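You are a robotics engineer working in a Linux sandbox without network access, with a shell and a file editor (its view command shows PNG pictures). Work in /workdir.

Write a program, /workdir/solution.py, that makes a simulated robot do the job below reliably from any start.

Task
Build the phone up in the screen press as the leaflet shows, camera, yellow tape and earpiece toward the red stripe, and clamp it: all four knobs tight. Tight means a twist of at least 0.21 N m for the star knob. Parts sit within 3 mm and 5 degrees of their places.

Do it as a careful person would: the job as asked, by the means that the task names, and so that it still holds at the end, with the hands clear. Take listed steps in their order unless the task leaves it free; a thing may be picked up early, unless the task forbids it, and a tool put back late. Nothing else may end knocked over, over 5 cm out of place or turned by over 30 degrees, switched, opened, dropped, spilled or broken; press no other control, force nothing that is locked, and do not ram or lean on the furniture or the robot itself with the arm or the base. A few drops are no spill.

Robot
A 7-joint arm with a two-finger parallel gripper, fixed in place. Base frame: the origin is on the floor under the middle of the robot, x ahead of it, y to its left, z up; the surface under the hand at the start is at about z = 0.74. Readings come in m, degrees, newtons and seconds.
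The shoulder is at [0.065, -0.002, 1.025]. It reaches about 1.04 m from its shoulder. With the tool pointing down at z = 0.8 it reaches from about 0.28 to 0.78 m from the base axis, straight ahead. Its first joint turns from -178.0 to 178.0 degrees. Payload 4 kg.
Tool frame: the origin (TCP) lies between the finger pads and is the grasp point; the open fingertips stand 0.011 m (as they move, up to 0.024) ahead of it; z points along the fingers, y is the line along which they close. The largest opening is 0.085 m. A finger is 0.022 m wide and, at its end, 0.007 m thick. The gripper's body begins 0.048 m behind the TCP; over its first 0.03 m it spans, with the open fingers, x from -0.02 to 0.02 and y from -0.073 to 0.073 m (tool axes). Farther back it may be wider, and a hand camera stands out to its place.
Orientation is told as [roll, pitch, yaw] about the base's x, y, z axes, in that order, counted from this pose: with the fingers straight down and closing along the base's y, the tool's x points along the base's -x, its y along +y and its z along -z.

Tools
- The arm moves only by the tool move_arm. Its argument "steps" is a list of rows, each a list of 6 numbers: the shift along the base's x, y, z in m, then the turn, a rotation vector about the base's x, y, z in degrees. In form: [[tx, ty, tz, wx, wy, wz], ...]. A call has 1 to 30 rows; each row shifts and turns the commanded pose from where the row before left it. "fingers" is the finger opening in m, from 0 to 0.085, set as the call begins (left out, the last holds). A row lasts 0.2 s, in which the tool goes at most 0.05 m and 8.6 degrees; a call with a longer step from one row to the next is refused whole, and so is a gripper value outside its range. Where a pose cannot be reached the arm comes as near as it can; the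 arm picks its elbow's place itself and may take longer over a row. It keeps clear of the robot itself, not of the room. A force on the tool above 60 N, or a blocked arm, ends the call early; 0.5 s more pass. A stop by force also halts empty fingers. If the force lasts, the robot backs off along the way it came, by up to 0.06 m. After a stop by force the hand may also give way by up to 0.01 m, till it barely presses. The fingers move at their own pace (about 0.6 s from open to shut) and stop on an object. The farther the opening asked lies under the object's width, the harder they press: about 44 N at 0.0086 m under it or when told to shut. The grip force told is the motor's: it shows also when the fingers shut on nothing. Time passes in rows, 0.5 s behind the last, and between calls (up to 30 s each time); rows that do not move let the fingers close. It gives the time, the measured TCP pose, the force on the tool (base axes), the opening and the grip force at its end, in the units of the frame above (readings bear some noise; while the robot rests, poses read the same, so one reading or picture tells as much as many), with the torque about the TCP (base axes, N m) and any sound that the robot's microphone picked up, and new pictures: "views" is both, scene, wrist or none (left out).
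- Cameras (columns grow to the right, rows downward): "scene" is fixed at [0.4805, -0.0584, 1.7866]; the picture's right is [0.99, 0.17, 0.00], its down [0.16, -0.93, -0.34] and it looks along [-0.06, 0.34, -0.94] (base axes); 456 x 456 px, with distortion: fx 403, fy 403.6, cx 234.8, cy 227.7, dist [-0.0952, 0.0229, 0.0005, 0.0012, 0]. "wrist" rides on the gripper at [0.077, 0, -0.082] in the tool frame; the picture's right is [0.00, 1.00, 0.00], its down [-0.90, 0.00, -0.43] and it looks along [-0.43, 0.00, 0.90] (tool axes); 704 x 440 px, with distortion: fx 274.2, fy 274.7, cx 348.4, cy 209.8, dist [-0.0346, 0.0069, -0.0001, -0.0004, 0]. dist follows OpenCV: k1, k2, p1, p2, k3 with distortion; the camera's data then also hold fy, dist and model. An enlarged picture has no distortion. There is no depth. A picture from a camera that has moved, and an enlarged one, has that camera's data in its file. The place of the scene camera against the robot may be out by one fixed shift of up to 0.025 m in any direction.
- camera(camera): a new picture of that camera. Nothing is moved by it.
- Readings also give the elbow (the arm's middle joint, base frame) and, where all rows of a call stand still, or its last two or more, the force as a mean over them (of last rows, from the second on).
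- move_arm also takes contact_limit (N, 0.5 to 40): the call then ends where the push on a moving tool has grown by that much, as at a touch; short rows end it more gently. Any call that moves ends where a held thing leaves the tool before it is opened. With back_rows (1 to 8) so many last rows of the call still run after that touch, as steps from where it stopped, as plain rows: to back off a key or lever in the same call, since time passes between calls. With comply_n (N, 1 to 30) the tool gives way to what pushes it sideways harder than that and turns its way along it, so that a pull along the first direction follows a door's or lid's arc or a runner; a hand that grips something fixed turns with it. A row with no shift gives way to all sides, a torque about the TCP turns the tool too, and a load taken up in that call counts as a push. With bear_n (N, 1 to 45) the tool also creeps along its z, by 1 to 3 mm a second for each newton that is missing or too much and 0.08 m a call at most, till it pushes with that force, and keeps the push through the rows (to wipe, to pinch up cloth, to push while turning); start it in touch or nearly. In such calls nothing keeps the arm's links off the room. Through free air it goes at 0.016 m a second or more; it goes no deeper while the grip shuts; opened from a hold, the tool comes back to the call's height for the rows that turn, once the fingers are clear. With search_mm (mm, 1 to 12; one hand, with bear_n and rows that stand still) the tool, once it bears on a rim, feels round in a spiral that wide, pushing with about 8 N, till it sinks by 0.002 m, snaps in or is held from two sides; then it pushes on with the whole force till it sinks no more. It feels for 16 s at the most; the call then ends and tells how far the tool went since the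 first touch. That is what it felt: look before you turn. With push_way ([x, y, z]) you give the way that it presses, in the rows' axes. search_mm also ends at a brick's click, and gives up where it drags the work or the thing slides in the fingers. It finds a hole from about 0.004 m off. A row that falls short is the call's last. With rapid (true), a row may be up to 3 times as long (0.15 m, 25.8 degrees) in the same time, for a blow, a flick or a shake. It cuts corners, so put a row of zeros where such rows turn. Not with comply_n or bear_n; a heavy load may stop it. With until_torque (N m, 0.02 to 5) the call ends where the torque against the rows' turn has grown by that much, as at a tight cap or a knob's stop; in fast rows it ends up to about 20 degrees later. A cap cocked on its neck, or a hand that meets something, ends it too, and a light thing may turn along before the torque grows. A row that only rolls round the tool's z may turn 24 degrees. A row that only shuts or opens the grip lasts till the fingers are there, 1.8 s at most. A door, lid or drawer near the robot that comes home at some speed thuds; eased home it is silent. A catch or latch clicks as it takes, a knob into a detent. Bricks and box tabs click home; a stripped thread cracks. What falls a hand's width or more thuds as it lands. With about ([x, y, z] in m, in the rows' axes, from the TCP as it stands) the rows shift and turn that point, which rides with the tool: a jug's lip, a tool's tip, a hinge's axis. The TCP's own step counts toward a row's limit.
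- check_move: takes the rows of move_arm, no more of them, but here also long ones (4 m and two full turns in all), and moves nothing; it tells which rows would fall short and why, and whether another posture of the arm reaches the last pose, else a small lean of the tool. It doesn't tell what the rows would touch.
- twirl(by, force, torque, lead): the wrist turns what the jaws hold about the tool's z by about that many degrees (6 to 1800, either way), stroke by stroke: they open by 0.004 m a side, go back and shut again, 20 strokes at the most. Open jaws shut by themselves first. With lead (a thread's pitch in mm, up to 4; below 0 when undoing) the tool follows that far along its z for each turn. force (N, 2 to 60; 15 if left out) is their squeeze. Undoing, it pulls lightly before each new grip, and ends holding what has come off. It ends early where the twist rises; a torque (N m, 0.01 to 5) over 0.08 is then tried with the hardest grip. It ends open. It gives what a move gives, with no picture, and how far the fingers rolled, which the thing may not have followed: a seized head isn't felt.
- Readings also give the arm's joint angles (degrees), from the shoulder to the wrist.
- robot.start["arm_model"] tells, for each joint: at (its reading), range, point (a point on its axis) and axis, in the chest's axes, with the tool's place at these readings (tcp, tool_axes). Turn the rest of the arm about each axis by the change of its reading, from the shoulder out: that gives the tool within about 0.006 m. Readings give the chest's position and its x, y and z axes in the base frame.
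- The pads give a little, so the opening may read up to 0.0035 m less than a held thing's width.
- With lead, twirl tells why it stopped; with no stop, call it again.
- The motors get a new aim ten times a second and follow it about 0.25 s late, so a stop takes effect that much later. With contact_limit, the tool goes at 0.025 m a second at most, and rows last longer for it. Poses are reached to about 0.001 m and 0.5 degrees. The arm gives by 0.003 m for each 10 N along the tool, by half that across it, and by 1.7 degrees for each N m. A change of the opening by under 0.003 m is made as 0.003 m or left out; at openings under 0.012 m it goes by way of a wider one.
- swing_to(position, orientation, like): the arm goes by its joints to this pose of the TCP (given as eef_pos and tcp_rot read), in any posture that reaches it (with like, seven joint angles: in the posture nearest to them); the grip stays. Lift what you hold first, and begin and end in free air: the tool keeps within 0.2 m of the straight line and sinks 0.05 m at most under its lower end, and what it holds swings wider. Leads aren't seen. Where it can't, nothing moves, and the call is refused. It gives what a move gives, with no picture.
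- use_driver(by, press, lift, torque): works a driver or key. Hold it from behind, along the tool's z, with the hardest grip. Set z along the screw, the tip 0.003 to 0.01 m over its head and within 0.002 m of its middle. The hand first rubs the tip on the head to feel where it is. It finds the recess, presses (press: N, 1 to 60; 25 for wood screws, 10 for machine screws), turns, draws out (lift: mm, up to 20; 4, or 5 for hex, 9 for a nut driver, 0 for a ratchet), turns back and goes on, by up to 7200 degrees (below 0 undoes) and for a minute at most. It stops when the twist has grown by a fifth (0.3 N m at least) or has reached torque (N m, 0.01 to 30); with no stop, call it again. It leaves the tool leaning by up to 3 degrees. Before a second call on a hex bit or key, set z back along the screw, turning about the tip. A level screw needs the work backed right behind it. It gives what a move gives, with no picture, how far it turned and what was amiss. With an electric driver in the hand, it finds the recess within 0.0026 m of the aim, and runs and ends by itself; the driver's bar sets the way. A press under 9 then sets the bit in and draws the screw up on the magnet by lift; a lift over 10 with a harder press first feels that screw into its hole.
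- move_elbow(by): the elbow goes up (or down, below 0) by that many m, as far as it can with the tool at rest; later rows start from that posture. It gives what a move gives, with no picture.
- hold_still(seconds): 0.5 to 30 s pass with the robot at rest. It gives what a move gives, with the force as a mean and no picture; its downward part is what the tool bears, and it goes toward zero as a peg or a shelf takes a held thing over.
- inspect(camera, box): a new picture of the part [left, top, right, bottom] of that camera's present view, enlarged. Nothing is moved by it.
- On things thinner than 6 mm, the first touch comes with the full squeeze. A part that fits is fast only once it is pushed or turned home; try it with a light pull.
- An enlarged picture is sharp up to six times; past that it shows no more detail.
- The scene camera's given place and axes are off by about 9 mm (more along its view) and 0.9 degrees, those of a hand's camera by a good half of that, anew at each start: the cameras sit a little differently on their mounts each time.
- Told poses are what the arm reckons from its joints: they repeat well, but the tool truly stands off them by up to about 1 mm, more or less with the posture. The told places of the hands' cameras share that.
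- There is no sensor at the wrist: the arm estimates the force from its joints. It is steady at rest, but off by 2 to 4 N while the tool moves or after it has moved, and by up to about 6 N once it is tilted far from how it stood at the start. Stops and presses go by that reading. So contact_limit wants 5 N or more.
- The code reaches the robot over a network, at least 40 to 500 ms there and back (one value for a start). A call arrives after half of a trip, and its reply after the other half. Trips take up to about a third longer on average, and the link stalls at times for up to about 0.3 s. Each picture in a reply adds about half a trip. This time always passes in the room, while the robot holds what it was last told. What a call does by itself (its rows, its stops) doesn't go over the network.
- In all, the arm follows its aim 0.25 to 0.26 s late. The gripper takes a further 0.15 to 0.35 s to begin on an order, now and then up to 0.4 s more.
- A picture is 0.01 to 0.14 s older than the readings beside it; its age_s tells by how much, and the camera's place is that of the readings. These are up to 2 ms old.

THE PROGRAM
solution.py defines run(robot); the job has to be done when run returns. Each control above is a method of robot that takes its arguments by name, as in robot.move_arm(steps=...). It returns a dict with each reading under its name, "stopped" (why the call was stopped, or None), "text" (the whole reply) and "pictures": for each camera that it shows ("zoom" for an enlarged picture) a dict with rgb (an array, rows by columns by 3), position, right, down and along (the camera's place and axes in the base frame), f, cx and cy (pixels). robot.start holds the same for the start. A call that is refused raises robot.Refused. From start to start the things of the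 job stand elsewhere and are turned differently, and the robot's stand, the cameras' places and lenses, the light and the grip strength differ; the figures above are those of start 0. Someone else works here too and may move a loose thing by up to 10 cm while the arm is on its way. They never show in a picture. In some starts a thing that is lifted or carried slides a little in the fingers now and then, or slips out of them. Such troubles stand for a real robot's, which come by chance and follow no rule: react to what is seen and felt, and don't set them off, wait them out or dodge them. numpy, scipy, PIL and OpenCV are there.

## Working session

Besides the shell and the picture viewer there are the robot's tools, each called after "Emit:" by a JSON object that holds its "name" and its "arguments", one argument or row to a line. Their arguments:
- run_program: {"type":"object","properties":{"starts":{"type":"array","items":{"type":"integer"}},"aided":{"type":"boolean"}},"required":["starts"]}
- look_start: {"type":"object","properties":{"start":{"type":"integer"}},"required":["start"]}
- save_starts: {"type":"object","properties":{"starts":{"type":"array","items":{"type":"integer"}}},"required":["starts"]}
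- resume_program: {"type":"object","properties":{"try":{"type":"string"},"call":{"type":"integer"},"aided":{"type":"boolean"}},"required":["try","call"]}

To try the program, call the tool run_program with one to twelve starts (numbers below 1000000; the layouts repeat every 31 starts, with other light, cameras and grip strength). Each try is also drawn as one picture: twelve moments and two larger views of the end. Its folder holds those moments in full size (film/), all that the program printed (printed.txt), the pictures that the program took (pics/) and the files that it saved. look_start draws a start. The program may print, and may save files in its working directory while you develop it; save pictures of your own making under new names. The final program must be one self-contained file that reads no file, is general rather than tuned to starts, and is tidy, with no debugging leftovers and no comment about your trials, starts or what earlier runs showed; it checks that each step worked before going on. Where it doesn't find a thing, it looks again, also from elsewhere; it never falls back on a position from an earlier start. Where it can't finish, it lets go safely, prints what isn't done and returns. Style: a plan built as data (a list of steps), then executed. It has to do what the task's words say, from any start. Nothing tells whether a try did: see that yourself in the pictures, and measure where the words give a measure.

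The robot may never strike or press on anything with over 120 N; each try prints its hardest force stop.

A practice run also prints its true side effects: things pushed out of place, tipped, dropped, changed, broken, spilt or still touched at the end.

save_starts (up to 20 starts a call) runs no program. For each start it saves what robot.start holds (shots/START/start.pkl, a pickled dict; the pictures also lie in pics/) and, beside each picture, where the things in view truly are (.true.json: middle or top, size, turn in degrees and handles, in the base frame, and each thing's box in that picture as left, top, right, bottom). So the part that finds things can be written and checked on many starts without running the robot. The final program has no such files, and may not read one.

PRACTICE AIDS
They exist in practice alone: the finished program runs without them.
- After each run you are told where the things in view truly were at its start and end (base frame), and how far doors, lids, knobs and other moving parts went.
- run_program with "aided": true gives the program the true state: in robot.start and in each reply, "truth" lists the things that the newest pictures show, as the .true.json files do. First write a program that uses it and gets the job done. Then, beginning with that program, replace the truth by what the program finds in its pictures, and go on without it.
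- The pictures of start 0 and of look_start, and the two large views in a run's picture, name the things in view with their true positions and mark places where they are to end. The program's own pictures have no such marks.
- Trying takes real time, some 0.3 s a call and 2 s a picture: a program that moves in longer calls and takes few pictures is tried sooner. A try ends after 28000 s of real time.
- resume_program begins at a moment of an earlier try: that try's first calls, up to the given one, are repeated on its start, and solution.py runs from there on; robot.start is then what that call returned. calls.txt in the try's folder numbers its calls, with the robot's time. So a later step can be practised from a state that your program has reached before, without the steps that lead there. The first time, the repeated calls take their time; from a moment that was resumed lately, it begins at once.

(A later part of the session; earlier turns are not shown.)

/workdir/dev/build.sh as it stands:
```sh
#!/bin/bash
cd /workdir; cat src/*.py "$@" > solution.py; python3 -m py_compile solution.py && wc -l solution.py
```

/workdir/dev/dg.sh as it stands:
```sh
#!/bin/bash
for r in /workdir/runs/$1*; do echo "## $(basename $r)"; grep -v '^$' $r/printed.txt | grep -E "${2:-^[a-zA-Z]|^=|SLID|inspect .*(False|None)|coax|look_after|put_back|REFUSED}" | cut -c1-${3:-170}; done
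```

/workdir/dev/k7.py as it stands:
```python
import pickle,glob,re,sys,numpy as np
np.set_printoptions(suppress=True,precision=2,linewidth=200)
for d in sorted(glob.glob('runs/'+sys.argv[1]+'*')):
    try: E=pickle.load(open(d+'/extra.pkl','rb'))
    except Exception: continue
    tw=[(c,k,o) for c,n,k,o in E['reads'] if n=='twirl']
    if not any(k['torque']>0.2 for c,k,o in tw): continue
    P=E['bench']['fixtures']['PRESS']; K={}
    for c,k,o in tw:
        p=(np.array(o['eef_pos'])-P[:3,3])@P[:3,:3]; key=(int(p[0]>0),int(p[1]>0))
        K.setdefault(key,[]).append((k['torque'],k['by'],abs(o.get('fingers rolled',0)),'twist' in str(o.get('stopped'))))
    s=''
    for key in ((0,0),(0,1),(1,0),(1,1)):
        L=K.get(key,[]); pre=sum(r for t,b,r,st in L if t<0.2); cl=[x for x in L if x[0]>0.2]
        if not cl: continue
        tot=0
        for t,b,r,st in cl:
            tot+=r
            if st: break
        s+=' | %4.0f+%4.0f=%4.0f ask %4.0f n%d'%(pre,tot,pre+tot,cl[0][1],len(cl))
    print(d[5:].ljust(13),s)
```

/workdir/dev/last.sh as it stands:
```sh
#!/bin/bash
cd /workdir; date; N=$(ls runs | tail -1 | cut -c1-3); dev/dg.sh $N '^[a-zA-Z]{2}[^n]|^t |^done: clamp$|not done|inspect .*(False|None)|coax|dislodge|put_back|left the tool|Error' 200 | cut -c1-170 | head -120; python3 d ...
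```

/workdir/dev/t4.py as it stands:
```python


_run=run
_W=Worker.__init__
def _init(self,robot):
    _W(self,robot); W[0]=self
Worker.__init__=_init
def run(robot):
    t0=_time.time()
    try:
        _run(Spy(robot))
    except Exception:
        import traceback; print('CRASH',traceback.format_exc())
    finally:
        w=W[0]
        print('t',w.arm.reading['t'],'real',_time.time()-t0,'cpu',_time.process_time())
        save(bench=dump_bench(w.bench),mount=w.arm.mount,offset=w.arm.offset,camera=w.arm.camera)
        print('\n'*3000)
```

```bash
cd /workdir; dev/build.sh; dev/dg.sh 076 'RESULT|Error|looking'
```

```text
2574 solution.py
## 076_start11
RESULT KNOB up [0. 0. 1.] rs 0.85 lean None want [19.8 19.8] got [20.21 19.48] along 28 tilt 0
RESULT STOP up [ 0. -0.  1.] rs 0.83 lean 30 want [ 14.   -24.25] got [ 0.2  -2.35] along 2 tilt 35
RESULT SPACER up [-0.  0.  1.] rs 0.78 lean 15 want [ -7.25 -27.05] got [ -6.99 -26.71] along 28 tilt 0
RESULT trouble the hand has no room at the part
RESULT trouble the hand has no room at the part
RESULT SPACER up [-0.  0.  1.] rs 0.68 lean 15 want [19.8 19.8] got [19.97 18.46] along 27 tilt 0
RESULT trouble the hand has no room at the part
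RESULT trouble the hand has no room at the part
## 076_start121
RESULT SPACER up [-0.  0.  1.] rs 0.82 lean None want [-14.   -24.25] got [ -3.46 -19.27] along 18 tilt 0
RESULT STOP up [-0.5 -0.5  0.7] rs 0.77 lean 30 want [ -7.25 -27.05] got [2.88 2.6 ] along -3 tilt 47
RESULT SPACER up [-0.  0.  1.] rs 0.71 lean 15 want [27.05 -7.25] got [28.65 -7.43] along 30 tilt 0
RESULT trouble the hand has no room at the part
RESULT trouble the hand has no room at the part
RESULT KNOB up [-0.  0.  1.] rs 0.59 lean 15 want [19.8 19.8] got [8.11 5.2 ] along 9 tilt 49
RESULT trouble the hand has no room at the part
RESULT trouble the hand has no room at the part
## 076_start60
RESULT KNOB up [ 0. -0.  1.] rs 0.90 lean None want [ -7.25 -27.05] got [ -2.2  -23.67] along 23 tilt 0
RESULT KNOB up [-0. -0.  1.] rs 0.82 lean 30 want [ 14.   -24.25] got [ 14.27 -24.18] along 28 tilt 0
RESULT SPACER up [-0.  0.  1.] rs 0.79 lean 15 want [-24.25 -14.  ] got [-23.28 -13.41] along 27 tilt 0
RESULT trouble the hand has no room at the part
RESULT KNOB up [-0. -0.  1.] rs 0.70 lean 30 want [ 7.25 27.05] got [ 7.89 29.46] along 30 tilt 0
RESULT SPACER up [-0.  0.  1.] rs 0.69 lean 15 want [ 0. 28.] got [ 1.98 27.1 ] along 27 tilt 0
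RESULT trouble the hand has no room at the part
RESULT trouble the hand has no room at the part
## 076_start9
RESULT KNOB up [ 0. -0.  1.] rs 0.93 lean None want [ 14.   -24.25] got [ 9.24 -6.92] along 11 tilt 53
RESULT KNOB up [ 0. -0.  1.] rs 0.86 lean 30 want [  7.25 -27.05] got [ 5.5  -7.09] along 8 tilt 50
RESULT trouble the hand has no room at the part
RESULT STOP up [0. 0. 1.] rs 0.73 lean 40 want [-24.25  14.  ] got [-3.69  3.77] along 5 tilt 35
RESULT SPACER up [-0.  0.  1.] rs 0.72 lean 30 want [ 14.   -24.25] got [ 17.2  -22.12] along 28 tilt 0
RESULT SPACER up [-0.  0.  1.] rs 0.71 lean 15 want [ 0. 28.] got [ 2.1  29.66] along 30 tilt 0
RESULT trouble the hand has no room at the part
RESULT trouble the hand has no room at the part
```

```bash
cd /workdir; cp -r src old/src_077; dev/build.sh dev/rec.py dev/t4.py
```

```text
2661 solution.py
```

Emit:
{"name": "run_program", "arguments": {
  "starts": [1111,1112,1113,1114,1115,1116,1117]
}}

```text
start 1111: the program ran to its end; ended at 2467 s after 1207 calls; force stops 0; side effects: none; picture: runs/077_start1111/film.png
truly, at the start (base frame, m): gold phone housing middle [0.141, 0.525, 0.76], turned -52.0 degrees; blue logic board middle [0.075, 0.66, 0.758], turned -52.0 degrees; flat phone battery middle [0.162, 0.727, 0.758], turned -52.0 degrees; new phone screen middle [0.212, 0.58, 0.758], turned -52.0 degrees; orange pressure pad middle [0.284, 0.635, 0.76], turned -52.0 degrees; blue corner stop middle [0.269, 0.455, 0.751], turned 83.0 degrees; blue corner stop middle [0.448, 0.152, 0.751], turned 141.0 degrees; blue corner stop middle [0.731, 0.202, 0.759], turned -135.0 degrees; blue corner stop middle [0.697, 0.228, 0.759], turned -5.0 degrees; clamp bar middle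 [0.553, 0.331, 0.761], turned -45.0 degrees; clamp bar middle [0.593, 0.291, 0.761], turned -45.0 degrees; yellow spacer middle [0.582, -0.001, 0.745], turned -158.0 degrees; yellow spacer middle [0.452, 0.53, 0.745], turned -54.0 degrees; yellow spacer middle [0.382, 0.253, 0.745], turned 16.0 degrees; yellow spacer middle [0.697, 0.298, 0.753], turned -48.0 degrees; star knob middle [0.693, 0.017, 0.75], turned 135.0 degrees
truly, at the end (base frame, m): gold phone housing middle [0.404, 0.431, 0.762], turned -45.0 degrees; new phone screen middle [0.403, 0.431, 0.767], turned -45.0 degrees; orange pressure pad middle [0.404, 0.432, 0.774], turned -45.0 degrees; blue corner stop middle [0.466, 0.408, 0.76], turned -45.0 degrees; blue corner stop middle [0.427, 0.368, 0.76], turned -135.0 degrees; blue corner stop middle [0.34, 0.454, 0.76], turned 135.0 degrees; blue corner stop middle [0.38, 0.495, 0.76], turned 45.0 degrees; clamp bar middle [0.381, 0.454, 0.783], turned -45.0 degrees; clamp bar middle [0.426, 0.409, 0.783], turned 135.0 degrees; yellow spacer middle [0.459, 0.441, 0.793], turned -60.0 degrees; yellow spacer middle [0.414, 0.487, 0.793], turned -63.0 degrees; star knob middle [0.414, 0.487, 0.808], turned -7.0 degrees; star knob middle [0.392, 0.375, 0.808], turned 174.0 degrees; star knob middle [0.459, 0.442, 0.808], turned 22.0 degrees; star knob middle [0.347, 0.421, 0.808], turned 110.0 degrees; phone parts board middle [0.174, 0.629, 0.748], turned -52.0 degrees

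start 1112: the program ran to its end; ended at 544 s after 319 calls; force stops 0; side effects: sp stop3 on the floor; picture: runs/077_start1112/film.png
truly, at the start (base frame, m): gold phone housing middle [0.45, 0.402, 0.76], turned -91.0 degrees; blue logic board middle [0.484, 0.548, 0.758], turned -91.0 degrees; flat phone battery middle [0.594, 0.546, 0.758], turned -91.0 degrees; new phone screen middle [0.54, 0.4, 0.758], turned -91.0 degrees; orange pressure pad middle [0.63, 0.398, 0.76], turned -91.0 degrees; blue corner stop middle [0.419, 0.237, 0.751], turned -25.0 degrees; blue corner stop middle [0.371, -0.167, 0.751], turned 22.0 degrees; blue corner stop middle [0.396, 0.057, 0.746], turned 103.0 degrees; blue corner stop middle [0.388, 0.015, 0.759], turned 5.0 degrees; clamp bar middle [0.575, -0.007, 0.761], turned -90.0 degrees; clamp bar middle [0.575, -0.063, 0.761], turned -90.0 degrees; yellow spacer middle [0.675, 0.062, 0.745], turned -34.0 degrees; yellow spacer middle [0.468, -0.267, 0.75], turned -62.0 degrees; yellow spacer middle [0.704, -0.205, 0.745], turned -96.0 degrees; yellow spacer middle [0.422, 0.192, 0.745], turned 152.0 degrees; star knob middle [0.503, -0.212, 0.758], turned -113.0 degrees
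truly, at the end (base frame, m): gold phone housing middle [0.45, 0.402, 0.76], turned -91.0 degrees; blue logic board middle [0.484, 0.548, 0.758], turned -91.0 degrees; flat phone battery middle [0.594, 0.546, 0.758], turned -91.0 degrees; new phone screen middle [0.54, 0.4, 0.758], turned -91.0 degrees; orange pressure pad middle [0.63, 0.398, 0.76], turned -91.0 degrees; blue corner stop middle [0.568, 0.109, 0.76], turned -90.0 degrees; blue corner stop middle [0.512, 0.231, 0.76], turned 90.0 degrees; blue corner stop middle [0.568, 0.231, 0.76], turned 0.0 degrees; clamp bar middle [0.575, -0.007, 0.761], turned -90.0 degrees; clamp bar middle [0.575, -0.063, 0.761], turned -90.0 degrees; yellow spacer middle [0.675, 0.062, 0.745], turned -34.0 degrees; yellow spacer middle [0.468, -0.267, 0.75], turned -62.0 degrees; yellow spacer middle [0.704, -0.205, 0.745], turned -96.0 degrees; yellow spacer middle [0.422, 0.192, 0.745], turned 152.0 degrees; star knob middle [0.503, -0.212, 0.758], turned -113.0 degrees; star knob middle [0.777, -0.218, 0.75], turned -41.0 degrees

start 1113: the program ran to its end; ended at 2593 s after 1255 calls; force stops 0; side effects: none; picture: runs/077_start1113/film.png
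truly, at the start (base frame, m): gold phone housing middle [0.43, 0.227, 0.76], turned -84.0 degrees; blue logic board middle [0.445, 0.376, 0.758], turned -84.0 degrees; flat phone battery middle [0.554, 0.387, 0.758], turned -84.0 degrees; new phone screen middle [0.519, 0.236, 0.758], turned -84.0 degrees; orange pressure pad middle [0.609, 0.245, 0.76], turned -84.0 degrees; blue corner stop middle [0.437, 0.097, 0.751], turned -68.0 degrees; blue corner stop middle [0.375, -0.293, 0.751], turned -177.0 degrees; blue corner stop middle [0.567, -0.359, 0.759], turned 107.0 degrees; blue corner stop middle [0.627, -0.521, 0.746], turned 16.0 degrees; clamp bar middle [0.575, -0.207, 0.761], turned -90.0 degrees; clamp bar middle [0.575, -0.263, 0.761], turned -90.0 degrees; yellow spacer middle [0.401, -0.148, 0.745], turned -169.0 degrees; yellow spacer middle [0.438, 0.004, 0.745], turned 161.0 degrees; yellow spacer middle [0.71, -0.288, 0.745], turned 164.0 degrees; yellow spacer middle [0.834, -0.265, 0.745], turned -87.0 degrees; star knob middle [0.425, -0.097, 0.75], turned -102.0 degrees
truly, at the end (base frame, m): gold phone housing middle [0.54, -0.031, 0.762], turned -90.0 degrees; new phone screen middle [0.54, -0.03, 0.767], turned -90.0 degrees; orange pressure pad middle [0.539, -0.03, 0.774], turned 90.0 degrees; blue corner stop middle [0.512, 0.031, 0.76], turned 90.0 degrees; blue corner stop middle [0.512, -0.091, 0.76], turned 180.0 degrees; blue corner stop middle [0.568, -0.091, 0.76], turned -90.0 degrees; blue corner stop middle [0.568, 0.031, 0.76], turned 0.0 degrees; clamp bar middle [0.539, 0.002, 0.783], turned -90.0 degrees; clamp bar middle [0.54, -0.062, 0.783], turned 90.0 degrees; yellow spacer middle [0.587, 0.002, 0.793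], turned -1.0 degrees; yellow spacer middle [0.494, -0.062, 0.793], turned 127.0 degrees; yellow spacer middle [0.588, -0.063, 0.793], turned -121.0 degrees; star knob middle [0.493, 0.002, 0.808], turned -23.0 degrees; star knob middle [0.493, -0.062, 0.808], turned -54.0 degrees; star knob middle [0.587, 0.002, 0.808], turned -119.0 degrees; star knob middle [0.587, -0.062, 0.808], turned 127.0 degrees

start 1114: the program ran to its end; ended at 2650 s after 1183 calls; force stops 0; side effects: none; picture: runs/077_start1114/film.png
truly, at the start (base frame, m): gold phone housing middle [0.193, 0.537, 0.76], turned -45.0 degrees; blue logic board middle [0.11, 0.662, 0.758], turned -45.0 degrees; flat phone battery middle [0.188, 0.74, 0.758], turned -45.0 degrees; new phone screen middle [0.257, 0.601, 0.758], turned -45.0 degrees; orange pressure pad middle [0.32, 0.664, 0.76], turned -45.0 degrees; blue corner stop middle [0.537, 0.322, 0.751], turned -153.0 degrees; blue corner stop middle [0.37, 0.382, 0.751], turned 54.0 degrees; blue corner stop middle [0.545, 0.088, 0.746], turned -44.0 degrees; blue corner stop middle [0.465, 0.27, 0.748], turned 68.0 degrees; clamp bar middle [0.624, 0.331, 0.761], turned -45.0 degrees; clamp bar middle [0.663, 0.291, 0.761], turned -45.0 degrees; yellow spacer middle [0.801, 0.264, 0.753], turned 24.0 degrees; yellow spacer middle [0.736, 0.145, 0.753], turned 10.0 degrees; yellow spacer middle [0.655, 0.211, 0.753], turned -133.0 degrees; yellow spacer middle [0.712, 0.009, 0.745], turned 137.0 degrees; star knob middle [0.571, 0.482, 0.75], turned -163.0 degrees
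truly, at the end (base frame, m): gold phone housing middle [0.474, 0.432, 0.762], turned -45.0 degrees; new phone screen middle [0.474, 0.431, 0.767], turned -46.0 degrees; orange pressure pad middle [0.473, 0.43, 0.774], turned 135.0 degrees; blue corner stop middle [0.537, 0.408, 0.76], turned -45.0 degrees; blue corner stop middle [0.451, 0.494, 0.76], turned 46.0 degrees; blue corner stop middle [0.411, 0.454, 0.76], turned 135.0 degrees; blue corner stop middle [0.497, 0.368, 0.761], turned -135.0 degrees; clamp bar middle [0.451, 0.454, 0.783], turned -45.0 degrees; clamp bar middle [0.497, 0.408, 0.783], turned 135.0 degrees; yellow spacer middle [0.529, 0.442, 0.793], turned 79.0 degrees; yellow spacer middle [0.464, 0.376, 0.793], turned -179.0 degrees; yellow spacer middle [0.484, 0.487, 0.793], turned -81.0 degrees; star knob middle [0.53, 0.442, 0.808], turned 146.0 degrees; star knob middle [0.418, 0.421, 0.808], turned 70.0 degrees; star knob middle [0.463, 0.375, 0.808], turned 112.0 degrees; star knob middle [0.484, 0.487, 0.808], turned -31.0 degrees

start 1115: the program ran to its end; ended at 2986 s after 1396 calls; force stops 0; side effects: none; picture: runs/077_start1115/film.png
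truly, at the start (base frame, m): gold phone housing middle [0.232, 0.45, 0.76], turned -47.0 degrees; blue logic board middle [0.154, 0.578, 0.758], turned -47.0 degrees; flat phone battery middle [0.234, 0.653, 0.758], turned -47.0 degrees; new phone screen middle [0.298, 0.512, 0.758], turned -47.0 degrees; orange pressure pad middle [0.364, 0.573, 0.76], turned -47.0 degrees; blue corner stop middle [0.386, 0.273, 0.751], turned -82.0 degrees; blue corner stop middle [0.545, 0.251, 0.751], turned 131.0 degrees; blue corner stop middle [0.669, -0.086, 0.746], turned -10.0 degrees; blue corner stop middle [0.493, 0.216, 0.746], turned -163.0 degrees; clamp bar middle [0.624, 0.26, 0.761], turned -45.0 degrees; clamp bar middle [0.663, 0.22, 0.761], turned -45.0 degrees; yellow spacer middle [0.328, 0.335, 0.745], turned 19.0 degrees; yellow spacer middle [0.761, 0.141, 0.753], turned 32.0 degrees; yellow spacer middle [0.847, 0.255, 0.745], turned -148.0 degrees; yellow spacer middle [0.824, -0.043, 0.745], turned -107.0 degrees; star knob middle [0.908, 0.268, 0.75], turned 161.0 degrees
truly, at the end (base frame, m): gold phone housing middle [0.474, 0.36, 0.762], turned -45.0 degrees; new phone screen middle [0.474, 0.361, 0.767], turned -45.0 degrees; orange pressure pad middle [0.474, 0.361, 0.774], turned -45.0 degrees; blue corner stop middle [0.451, 0.424, 0.76], turned 44.0 degrees; blue corner stop middle [0.41, 0.384, 0.76], turned 135.0 degrees; blue corner stop middle [0.497, 0.297, 0.76], turned -135.0 degrees; blue corner stop middle [0.537, 0.337, 0.76], turned -45.0 degrees; clamp bar middle [0.452, 0.384, 0.783], turned 135.0 degrees; clamp bar middle [0.497, 0.338, 0.783], turned -45.0 degrees; yellow spacer middle [0.464, 0.305, 0.793], turned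 137.0 degrees; yellow spacer middle [0.485, 0.417, 0.793], turned -59.0 degrees; yellow spacer middle [0.53, 0.371, 0.793], turned 10.0 degrees; star knob middle [0.418, 0.35, 0.808], turned 113.0 degrees; star knob middle [0.463, 0.305, 0.808], turned -37.0 degrees; star knob middle [0.53, 0.371, 0.808], turned 94.0 degrees; star knob middle [0.484, 0.416, 0.808], turned 91.0 degrees

start 1116: the program ran to its end; ended at 2954 s after 1271 calls; force stops 0; side effects: none; picture: runs/077_start1116/film.png
truly, at the start (base frame, m): gold phone housing middle [0.224, 0.453, 0.76], turned -53.0 degrees; blue logic board middle [0.16, 0.588, 0.758], turned -53.0 degrees; flat phone battery middle [0.248, 0.654, 0.758], turned -53.0 degrees; new phone screen middle [0.296, 0.507, 0.758], turned -53.0 degrees; orange pressure pad middle [0.368, 0.561, 0.76], turned -53.0 degrees; blue corner stop middle [0.686, 0.339, 0.751], turned 125.0 degrees; blue corner stop middle [0.725, -0.015, 0.751], turned -98.0 degrees; blue corner stop middle [0.44, 0.233, 0.746], turned -54.0 degrees; blue corner stop middle [0.728, 0.164, 0.759], turned -168.0 degrees; clamp bar middle [0.624, 0.26, 0.761], turned -45.0 degrees; clamp bar middle [0.663, 0.22, 0.761], turned -45.0 degrees; yellow spacer middle [0.537, 0.495, 0.745], turned -157.0 degrees; yellow spacer middle [0.615, 0.454, 0.745], turned -51.0 degrees; yellow spacer middle [0.54, 0.049, 0.745], turned 53.0 degrees; yellow spacer middle [0.472, 0.114, 0.745], turned 92.0 degrees; star knob middle [0.893, 0.102, 0.75], turned -105.0 degrees
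truly, at the end (base frame, m): gold phone housing middle [0.474, 0.361, 0.762], turned -45.0 degrees; new phone screen middle [0.474, 0.361, 0.767], turned -45.0 degrees; orange pressure pad middle [0.474, 0.361, 0.774], turned -45.0 degrees; blue corner stop middle [0.537, 0.337, 0.76], turned -45.0 degrees; blue corner stop middle [0.497, 0.298, 0.76], turned -135.0 degrees; blue corner stop middle [0.451, 0.424, 0.761], turned 45.0 degrees; blue corner stop middle [0.411, 0.384, 0.76], turned 135.0 degrees; clamp bar middle [0.451, 0.384, 0.783], turned 135.0 degrees; clamp bar middle [0.496, 0.338, 0.783], turned 135.0 degrees; yellow spacer middle [0.464, 0.305, 0.793], turned -41.0 degrees; yellow spacer middle [0.529, 0.372, 0.793], turned 177.0 degrees; yellow spacer middle [0.485, 0.417, 0.793], turned -121.0 degrees; star knob middle [0.53, 0.371, 0.808], turned 116.0 degrees; star knob middle [0.418, 0.35, 0.808], turned 58.0 degrees; star knob middle [0.463, 0.305, 0.808], turned -4.0 degrees; star knob middle [0.484, 0.416, 0.808], turned 116.0 degrees

start 1117: the program ran to its end; ended at 3115 s after 1252 calls; force stops 0; side effects: none; picture: runs/077_start1117/film.png
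truly, at the start (base frame, m): gold phone housing middle [0.144, 0.496, 0.76], turned -41.0 degrees; blue logic board middle [0.053, 0.615, 0.758], turned -41.0 degrees; flat phone battery middle [0.125, 0.698, 0.758], turned -41.0 degrees; new phone screen middle [0.203, 0.564, 0.758], turned -41.0 degrees; orange pressure pad middle [0.262, 0.632, 0.76], turned -41.0 degrees; blue corner stop middle [0.433, 0.447, 0.751], turned 15.0 degrees; blue corner stop middle [0.475, 0.027, 0.751], turned -149.0 degrees; blue corner stop middle [0.375, 0.135, 0.746], turned -69.0 degrees; blue corner stop middle [0.628, -0.029, 0.748], turned -41.0 degrees; clamp bar middle [0.518, 0.295, 0.761], turned -45.0 degrees; clamp bar middle [0.557, 0.256, 0.761], turned -45.0 degrees; yellow spacer middle [0.528, 0.161, 0.753], turned 116.0 degrees; yellow spacer middle [0.662, 0.09, 0.753], turned 14.0 degrees; yellow spacer middle [0.668, 0.217, 0.753], turned -93.0 degrees; yellow spacer middle [0.61, 0.17, 0.753], turned 63.0 degrees; star knob middle [0.339, 0.262, 0.75], turned -76.0 degrees
truly, at the end (base frame, m): gold phone housing middle [0.368, 0.395, 0.762], turned -45.0 degrees; new phone screen middle [0.368, 0.396, 0.767], turned -45.0 degrees; orange pressure pad middle [0.368, 0.396, 0.774], turned -45.0 degrees; blue corner stop middle [0.305, 0.419, 0.76], turned 135.0 degrees; blue corner stop middle [0.345, 0.459, 0.76], turned 45.0 degrees; blue corner stop middle [0.431, 0.373, 0.76], turned -45.0 degrees; blue corner stop middle [0.391, 0.333, 0.76], turned -135.0 degrees; clamp bar middle [0.346, 0.418, 0.783], turned -45.0 degrees; clamp bar middle [0.39, 0.374, 0.783], turned 135.0 degrees; yellow spacer middle [0.423, 0.406, 0.793], turned 94.0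 degrees; yellow spacer middle [0.379, 0.451, 0.793], turned -134.0 degrees; star knob middle [0.424, 0.406, 0.808], turned 111.0 degrees; star knob middle [0.312, 0.385, 0.808], turned -40.0 degrees; star knob middle [0.378, 0.452, 0.808], turned 23.0 degrees; star knob middle [0.357, 0.34, 0.808], turned 171.0 degrees; phone parts board middle [0.157, 0.605, 0.748], turned -41.0 degrees
```

```bash
cd /workdir; dev/build.sh; dev/last.sh
```

```text
2574 solution.py
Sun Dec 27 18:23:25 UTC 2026
## 077_start1111
done: clamp
t 2466.7 real 1273.929238319397 cpu 127.336889615
## 077_start1112
stopped: Hopeless('the part is nowhere in sight')
not done: corner stops, housing, logic board, battery, screen, pressure pad, clamp bars, spacers, star knobs, clamp
t 544.4 real 306.684287071228 cpu 79.437054292
## 077_start1113
done: clamp
t 2593.1 real 1336.6688022613525 cpu 106.58025639
## 077_start1114
done: clamp
t 2650.3 real 1372.8701996803284 cpu 106.785383345
## 077_start1115
   #114 swing_to {} -> the held thing left the tool; the commanded pose is now the measured one [456.5 351.2 869.5] F [-0.9, -0.4, -0.5] M [0.2, -0.24, -0.13] op 11.5  
corner stops: the part slipped out of the fingers; trying again
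corner stops: the part does not sit in the fingers as it should; trying again
 put_back #315 p72 
done: clamp
t 2985.8 real 1489.5364527702332 cpu 129.401623427
## 077_start1116
done: clamp
t 2953.4 real 1434.7386498451233 cpu 120.063339087
## 077_start1117
   #815 swing_to {} -> the held thing left the tool; the commanded pose is now the measured one [541.4 271.1 843. ] F [-1.7, 4.5, 1.4] M [-0.29, -0.16, -0.01] op 9.9  
spacers: the part slipped out of the fingers; trying again
done: clamp
t 3115.2 real 1511.8389973640442 cpu 123.603597408
077_start1111  |  910+ 897=1807 ask  816 n4 |  890+ 917=1807 ask  836 n4 |  920+ 913=1833 ask  806 n4 |  900+ 927=1827 ask  826 n4
077_start1113  |  922+ 901=1823 ask  804 n4 |  920+ 926=1846 ask  806 n4 |  922+ 885=1807 ask  804 n4 |  920+ 893=1813 ask  806 n4
077_start1114  |  910+ 923=1833 ask  816 n4 |  890+ 917=1807 ask  836 n4 |  920+ 903=1823 ask  806 n4 |  900+ 913=1813 ask  826 n4
077_start1115  |  922+ 901=1823 ask  804 n3 |  910+ 913=1823 ask  816 n3 |  922+ 885=1807 ask  804 n3 |  910+ 897=1807 ask  816 n3
077_start1116  |  920+ 887=1807 ask  806 n3 |  910+ 913=1823 ask  816 n3 |  922+ 885=1807 ask  804 n3 |  910+ 897=1807 ask  816 n3
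077_start1117  |  920+ 928=1848 ask  806 n4 |  900+ 907=1807 ask  826 n4 |  922+ 905=1827 ask  804 n4 |  910+ 917=1827 ask  816 n4
```

```bash
cd /workdir; ls runs | tail -10; grep -v '^$' runs/077_start1112/printed.txt | cut -c1-220 | tail -60; ls runs/077_start1112; cat dev/r5.py dev/rd.py
```

```text
076_start121
076_start60
076_start9
077_start1111
077_start1112
077_start1113
077_start1114
077_start1115
077_start1116
077_start1117
 calibrate #51 p16 [539.3 169.8 758.3] yaw -89.8 tilt 0.0
done: survey
 examine_small #64 p23 STOP True [389.7  59.7 749.3] yaw -76.2 tilt 42.7
 choose #64 p23 w30+6 23>20 seat
 regard #75 p25 0.72 [-0.34 -0.05 -0.14 -0.07 -0.03  0.16]
 pick #77 p25 op 29.5 grip 17
 regard #82 p26 0.76 [-0.18 -0.12  0.07 -0.    0.01  0.04]
 sight #83 p27 0.98 [ 0.09 -0.29 -0.06] [ 0. -0. -0.]
 settle #84 p27 0.10
 regard #85 p28 0.71 [ 0.06 -0.08 -0.02 -0.01 -0.02 -0.02]
 sight #86 p29 0.94 [-0.06 -0.18 -0.03] [ 0. -0. -0.]
 lower #92 p29 short 0.6 lag [0.31 0.39 2.59] F [-1.1, -0.8, 3.8]
 regard #94 p30 0.71 [ 0.1   0.07 -0.04 -0.01  0.01 -0.01]
 let_go #94 [-65.6  32.8   0.5] yaw -90.0 tilt 0.0 F [-1.0, -0.8, 3.8]
 sight #99 p31 0.97 [ 0.33 -0.16 -0.03] [ 0. -0. -0.]
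 sight #105 p33 0.97 [-0.2   0.61 -0.01] [ 0.  -0.  -0.1]
 measure #106 p34 0.81 high 0.3 [-0.07 -0.14 -0.17] [1.3 1.  0.5]
 inspect #106 p34 True
 examine_small #115 p39 STOP True [424.2 238.9 749.8] yaw 154.6 tilt 0.0
 choose #115 p39 w21+12 0>0 seat
 regard #126 p41 0.93 [ 0.2  -0.35  0.   -0.01 -0.04 -0.11]
 pick #128 p41 op 20.8 grip 30
 regard #133 p42 0.81 [-0.01 -0.15  0.   -0.01 -0.03  0.05]
 sight #134 p43 0.98 [ 0.09 -0.56 -0.02] [ 0.  0. -0.]
 settle #135 p43 0.19
 regard #136 p44 0.87 [-0.04 -0.01  0.   -0.01 -0.03  0.08]
 sight #137 p45 0.99 [ 0.41 -0.5  -0.02] [ 0.  0. -0.]
 lower #145 p45 short 0.2 lag [0.1  0.   3.22] F [-1.3, -1.3, 6.2]
 regard #146 p46 0.93 [-0.15  0.01  0.   -0.01  0.01  0.24]
 let_go #146 [65.9 32.2  0.1] yaw 179.8 tilt 0.2 F [-1.3, -1.3, 6.2]
 sight #151 p47 0.98 [ 0.11 -0.28 -0.06] [0. 0. 0.]
 sight #158 p49 0.99 [-0.35  0.08 -0.12] [ 0. -0. -0.]
 measure #159 p50 0.78 high 0.6 [ 0.03 -0.19  0.4 ] [ 0.8 -0.1  0.1]
 inspect #159 p50 True
 examine_small #162 p51 STOP False [391.3  19.5 756.6] yaw -175.3 tilt 0.0
 examine_small #169 p54 STOP True [ 373.4 -161.1  749.8] yaw -157.7 tilt 0.0
 choose #169 p54 w21+12 0>0 seat
 regard #180 p56 0.85 [-0.04 -0.31 -0.   -0.01  0.01  0.  ]
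 pick #182 p56 op 20.8 grip 24
 regard #187 p57 0.75 [ 0.13 -0.08  0.   -0.   -0.03 -0.1 ]
 sight #188 p58 0.98 [-0.36  0.34 -0.09] [-0. -0. -0.]
 settle #189 p58 0.34
 regard #190 p59 0.91 [-0.08  0.01  0.   -0.01 -0.02 -0.08]
 sight #191 p60 0.98 [-0.22  0.25 -0.1 ] [-0. -0.  0.]
 lower #199 p60 short 0.3 lag [0.  0.  3.3] F [-1.5, -0.9, 6.3]
 regard #200 p61 0.81 [ 0.01 -0.02  0.    0.   -0.03 -0.02]
 let_go #200 [-66.1 -31.9   0.5] yaw 0.0 tilt 0.0 F [-1.5, -0.9, 6.3]
 sight #205 p62 0.98 [-0.25  0.48 -0.1 ] [-0. -0.  0.]
 sight #212 p64 0.97 [-0.31  0.2  -0.07] [ 0. -0. -0.]
 measure #213 p65 0.85 high 0.3 [-0.37  0.03  0.24] [-0.4  0.4  0.9]
 inspect #213 p65 True
stopped: Hopeless('the part is nowhere in sight')
not done: corner stops, housing, logic board, battery, screen, pressure pad, clamp bars, spacers, star knobs, clamp
t 544.4 real 306.684287071228 cpu 79.437054292
calls.txt
extra.pkl
film
film.png
log.pkl
pics
printed.txt
solution.py
import sys; sys.path.insert(0,'dev')
from viz import *
S=load('89'); np.set_printoptions(suppress=True,precision=2,linewidth=170); ims=[]
for a in sys.argv[1:]:
    r,k=a.split(':'); k=int(k); L,E=run_of(sorted(glob.glob('runs/%s*'%r))[0]); l=L[k]; v=views_of(S,[l])[0]; b=bench_of(S,l['bench'])
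    items=[(getattr(S,l['held'][0]),l['T']@l['held'][1])] if l['held'] else []
    im=overlay(S,v,items,b.bodies()); cv2.putText(im,'%s %s #%d'%(a,l['tag'],l['call']),(5,18),0,.6,(255,255,0),2); ims.append(im)
mont(ims,'dev/m.png',3)
import sys,pickle,glob,numpy as np
np.set_printoptions(suppress=True,precision=1,linewidth=200)
E=pickle.load(open(sorted(glob.glob('runs/'+sys.argv[1]+'*'))[0]+'/extra.pkl','rb'))
for c,n,k,o in E['reads']:
    if int(sys.argv[2])<=c<=int(sys.argv[3]) and 'eef_pos' in o:
        st=np.array(k.get('steps',[[0]*6])); print(c,n,{a:(np.round(b,3) if a!='like' else np.round(b)) for a,b in k.items() if a!='steps'},len(st),st.sum(0)*[1e3,1e3,1e3,1,1,1],'->',np.array(o['eef_pos'])*1e3,np.array(o['tcp_rot']),o['wrist_force'],o.get('stopped'),np.array(o['joint angles']) if n=='swing_to' else '')
```

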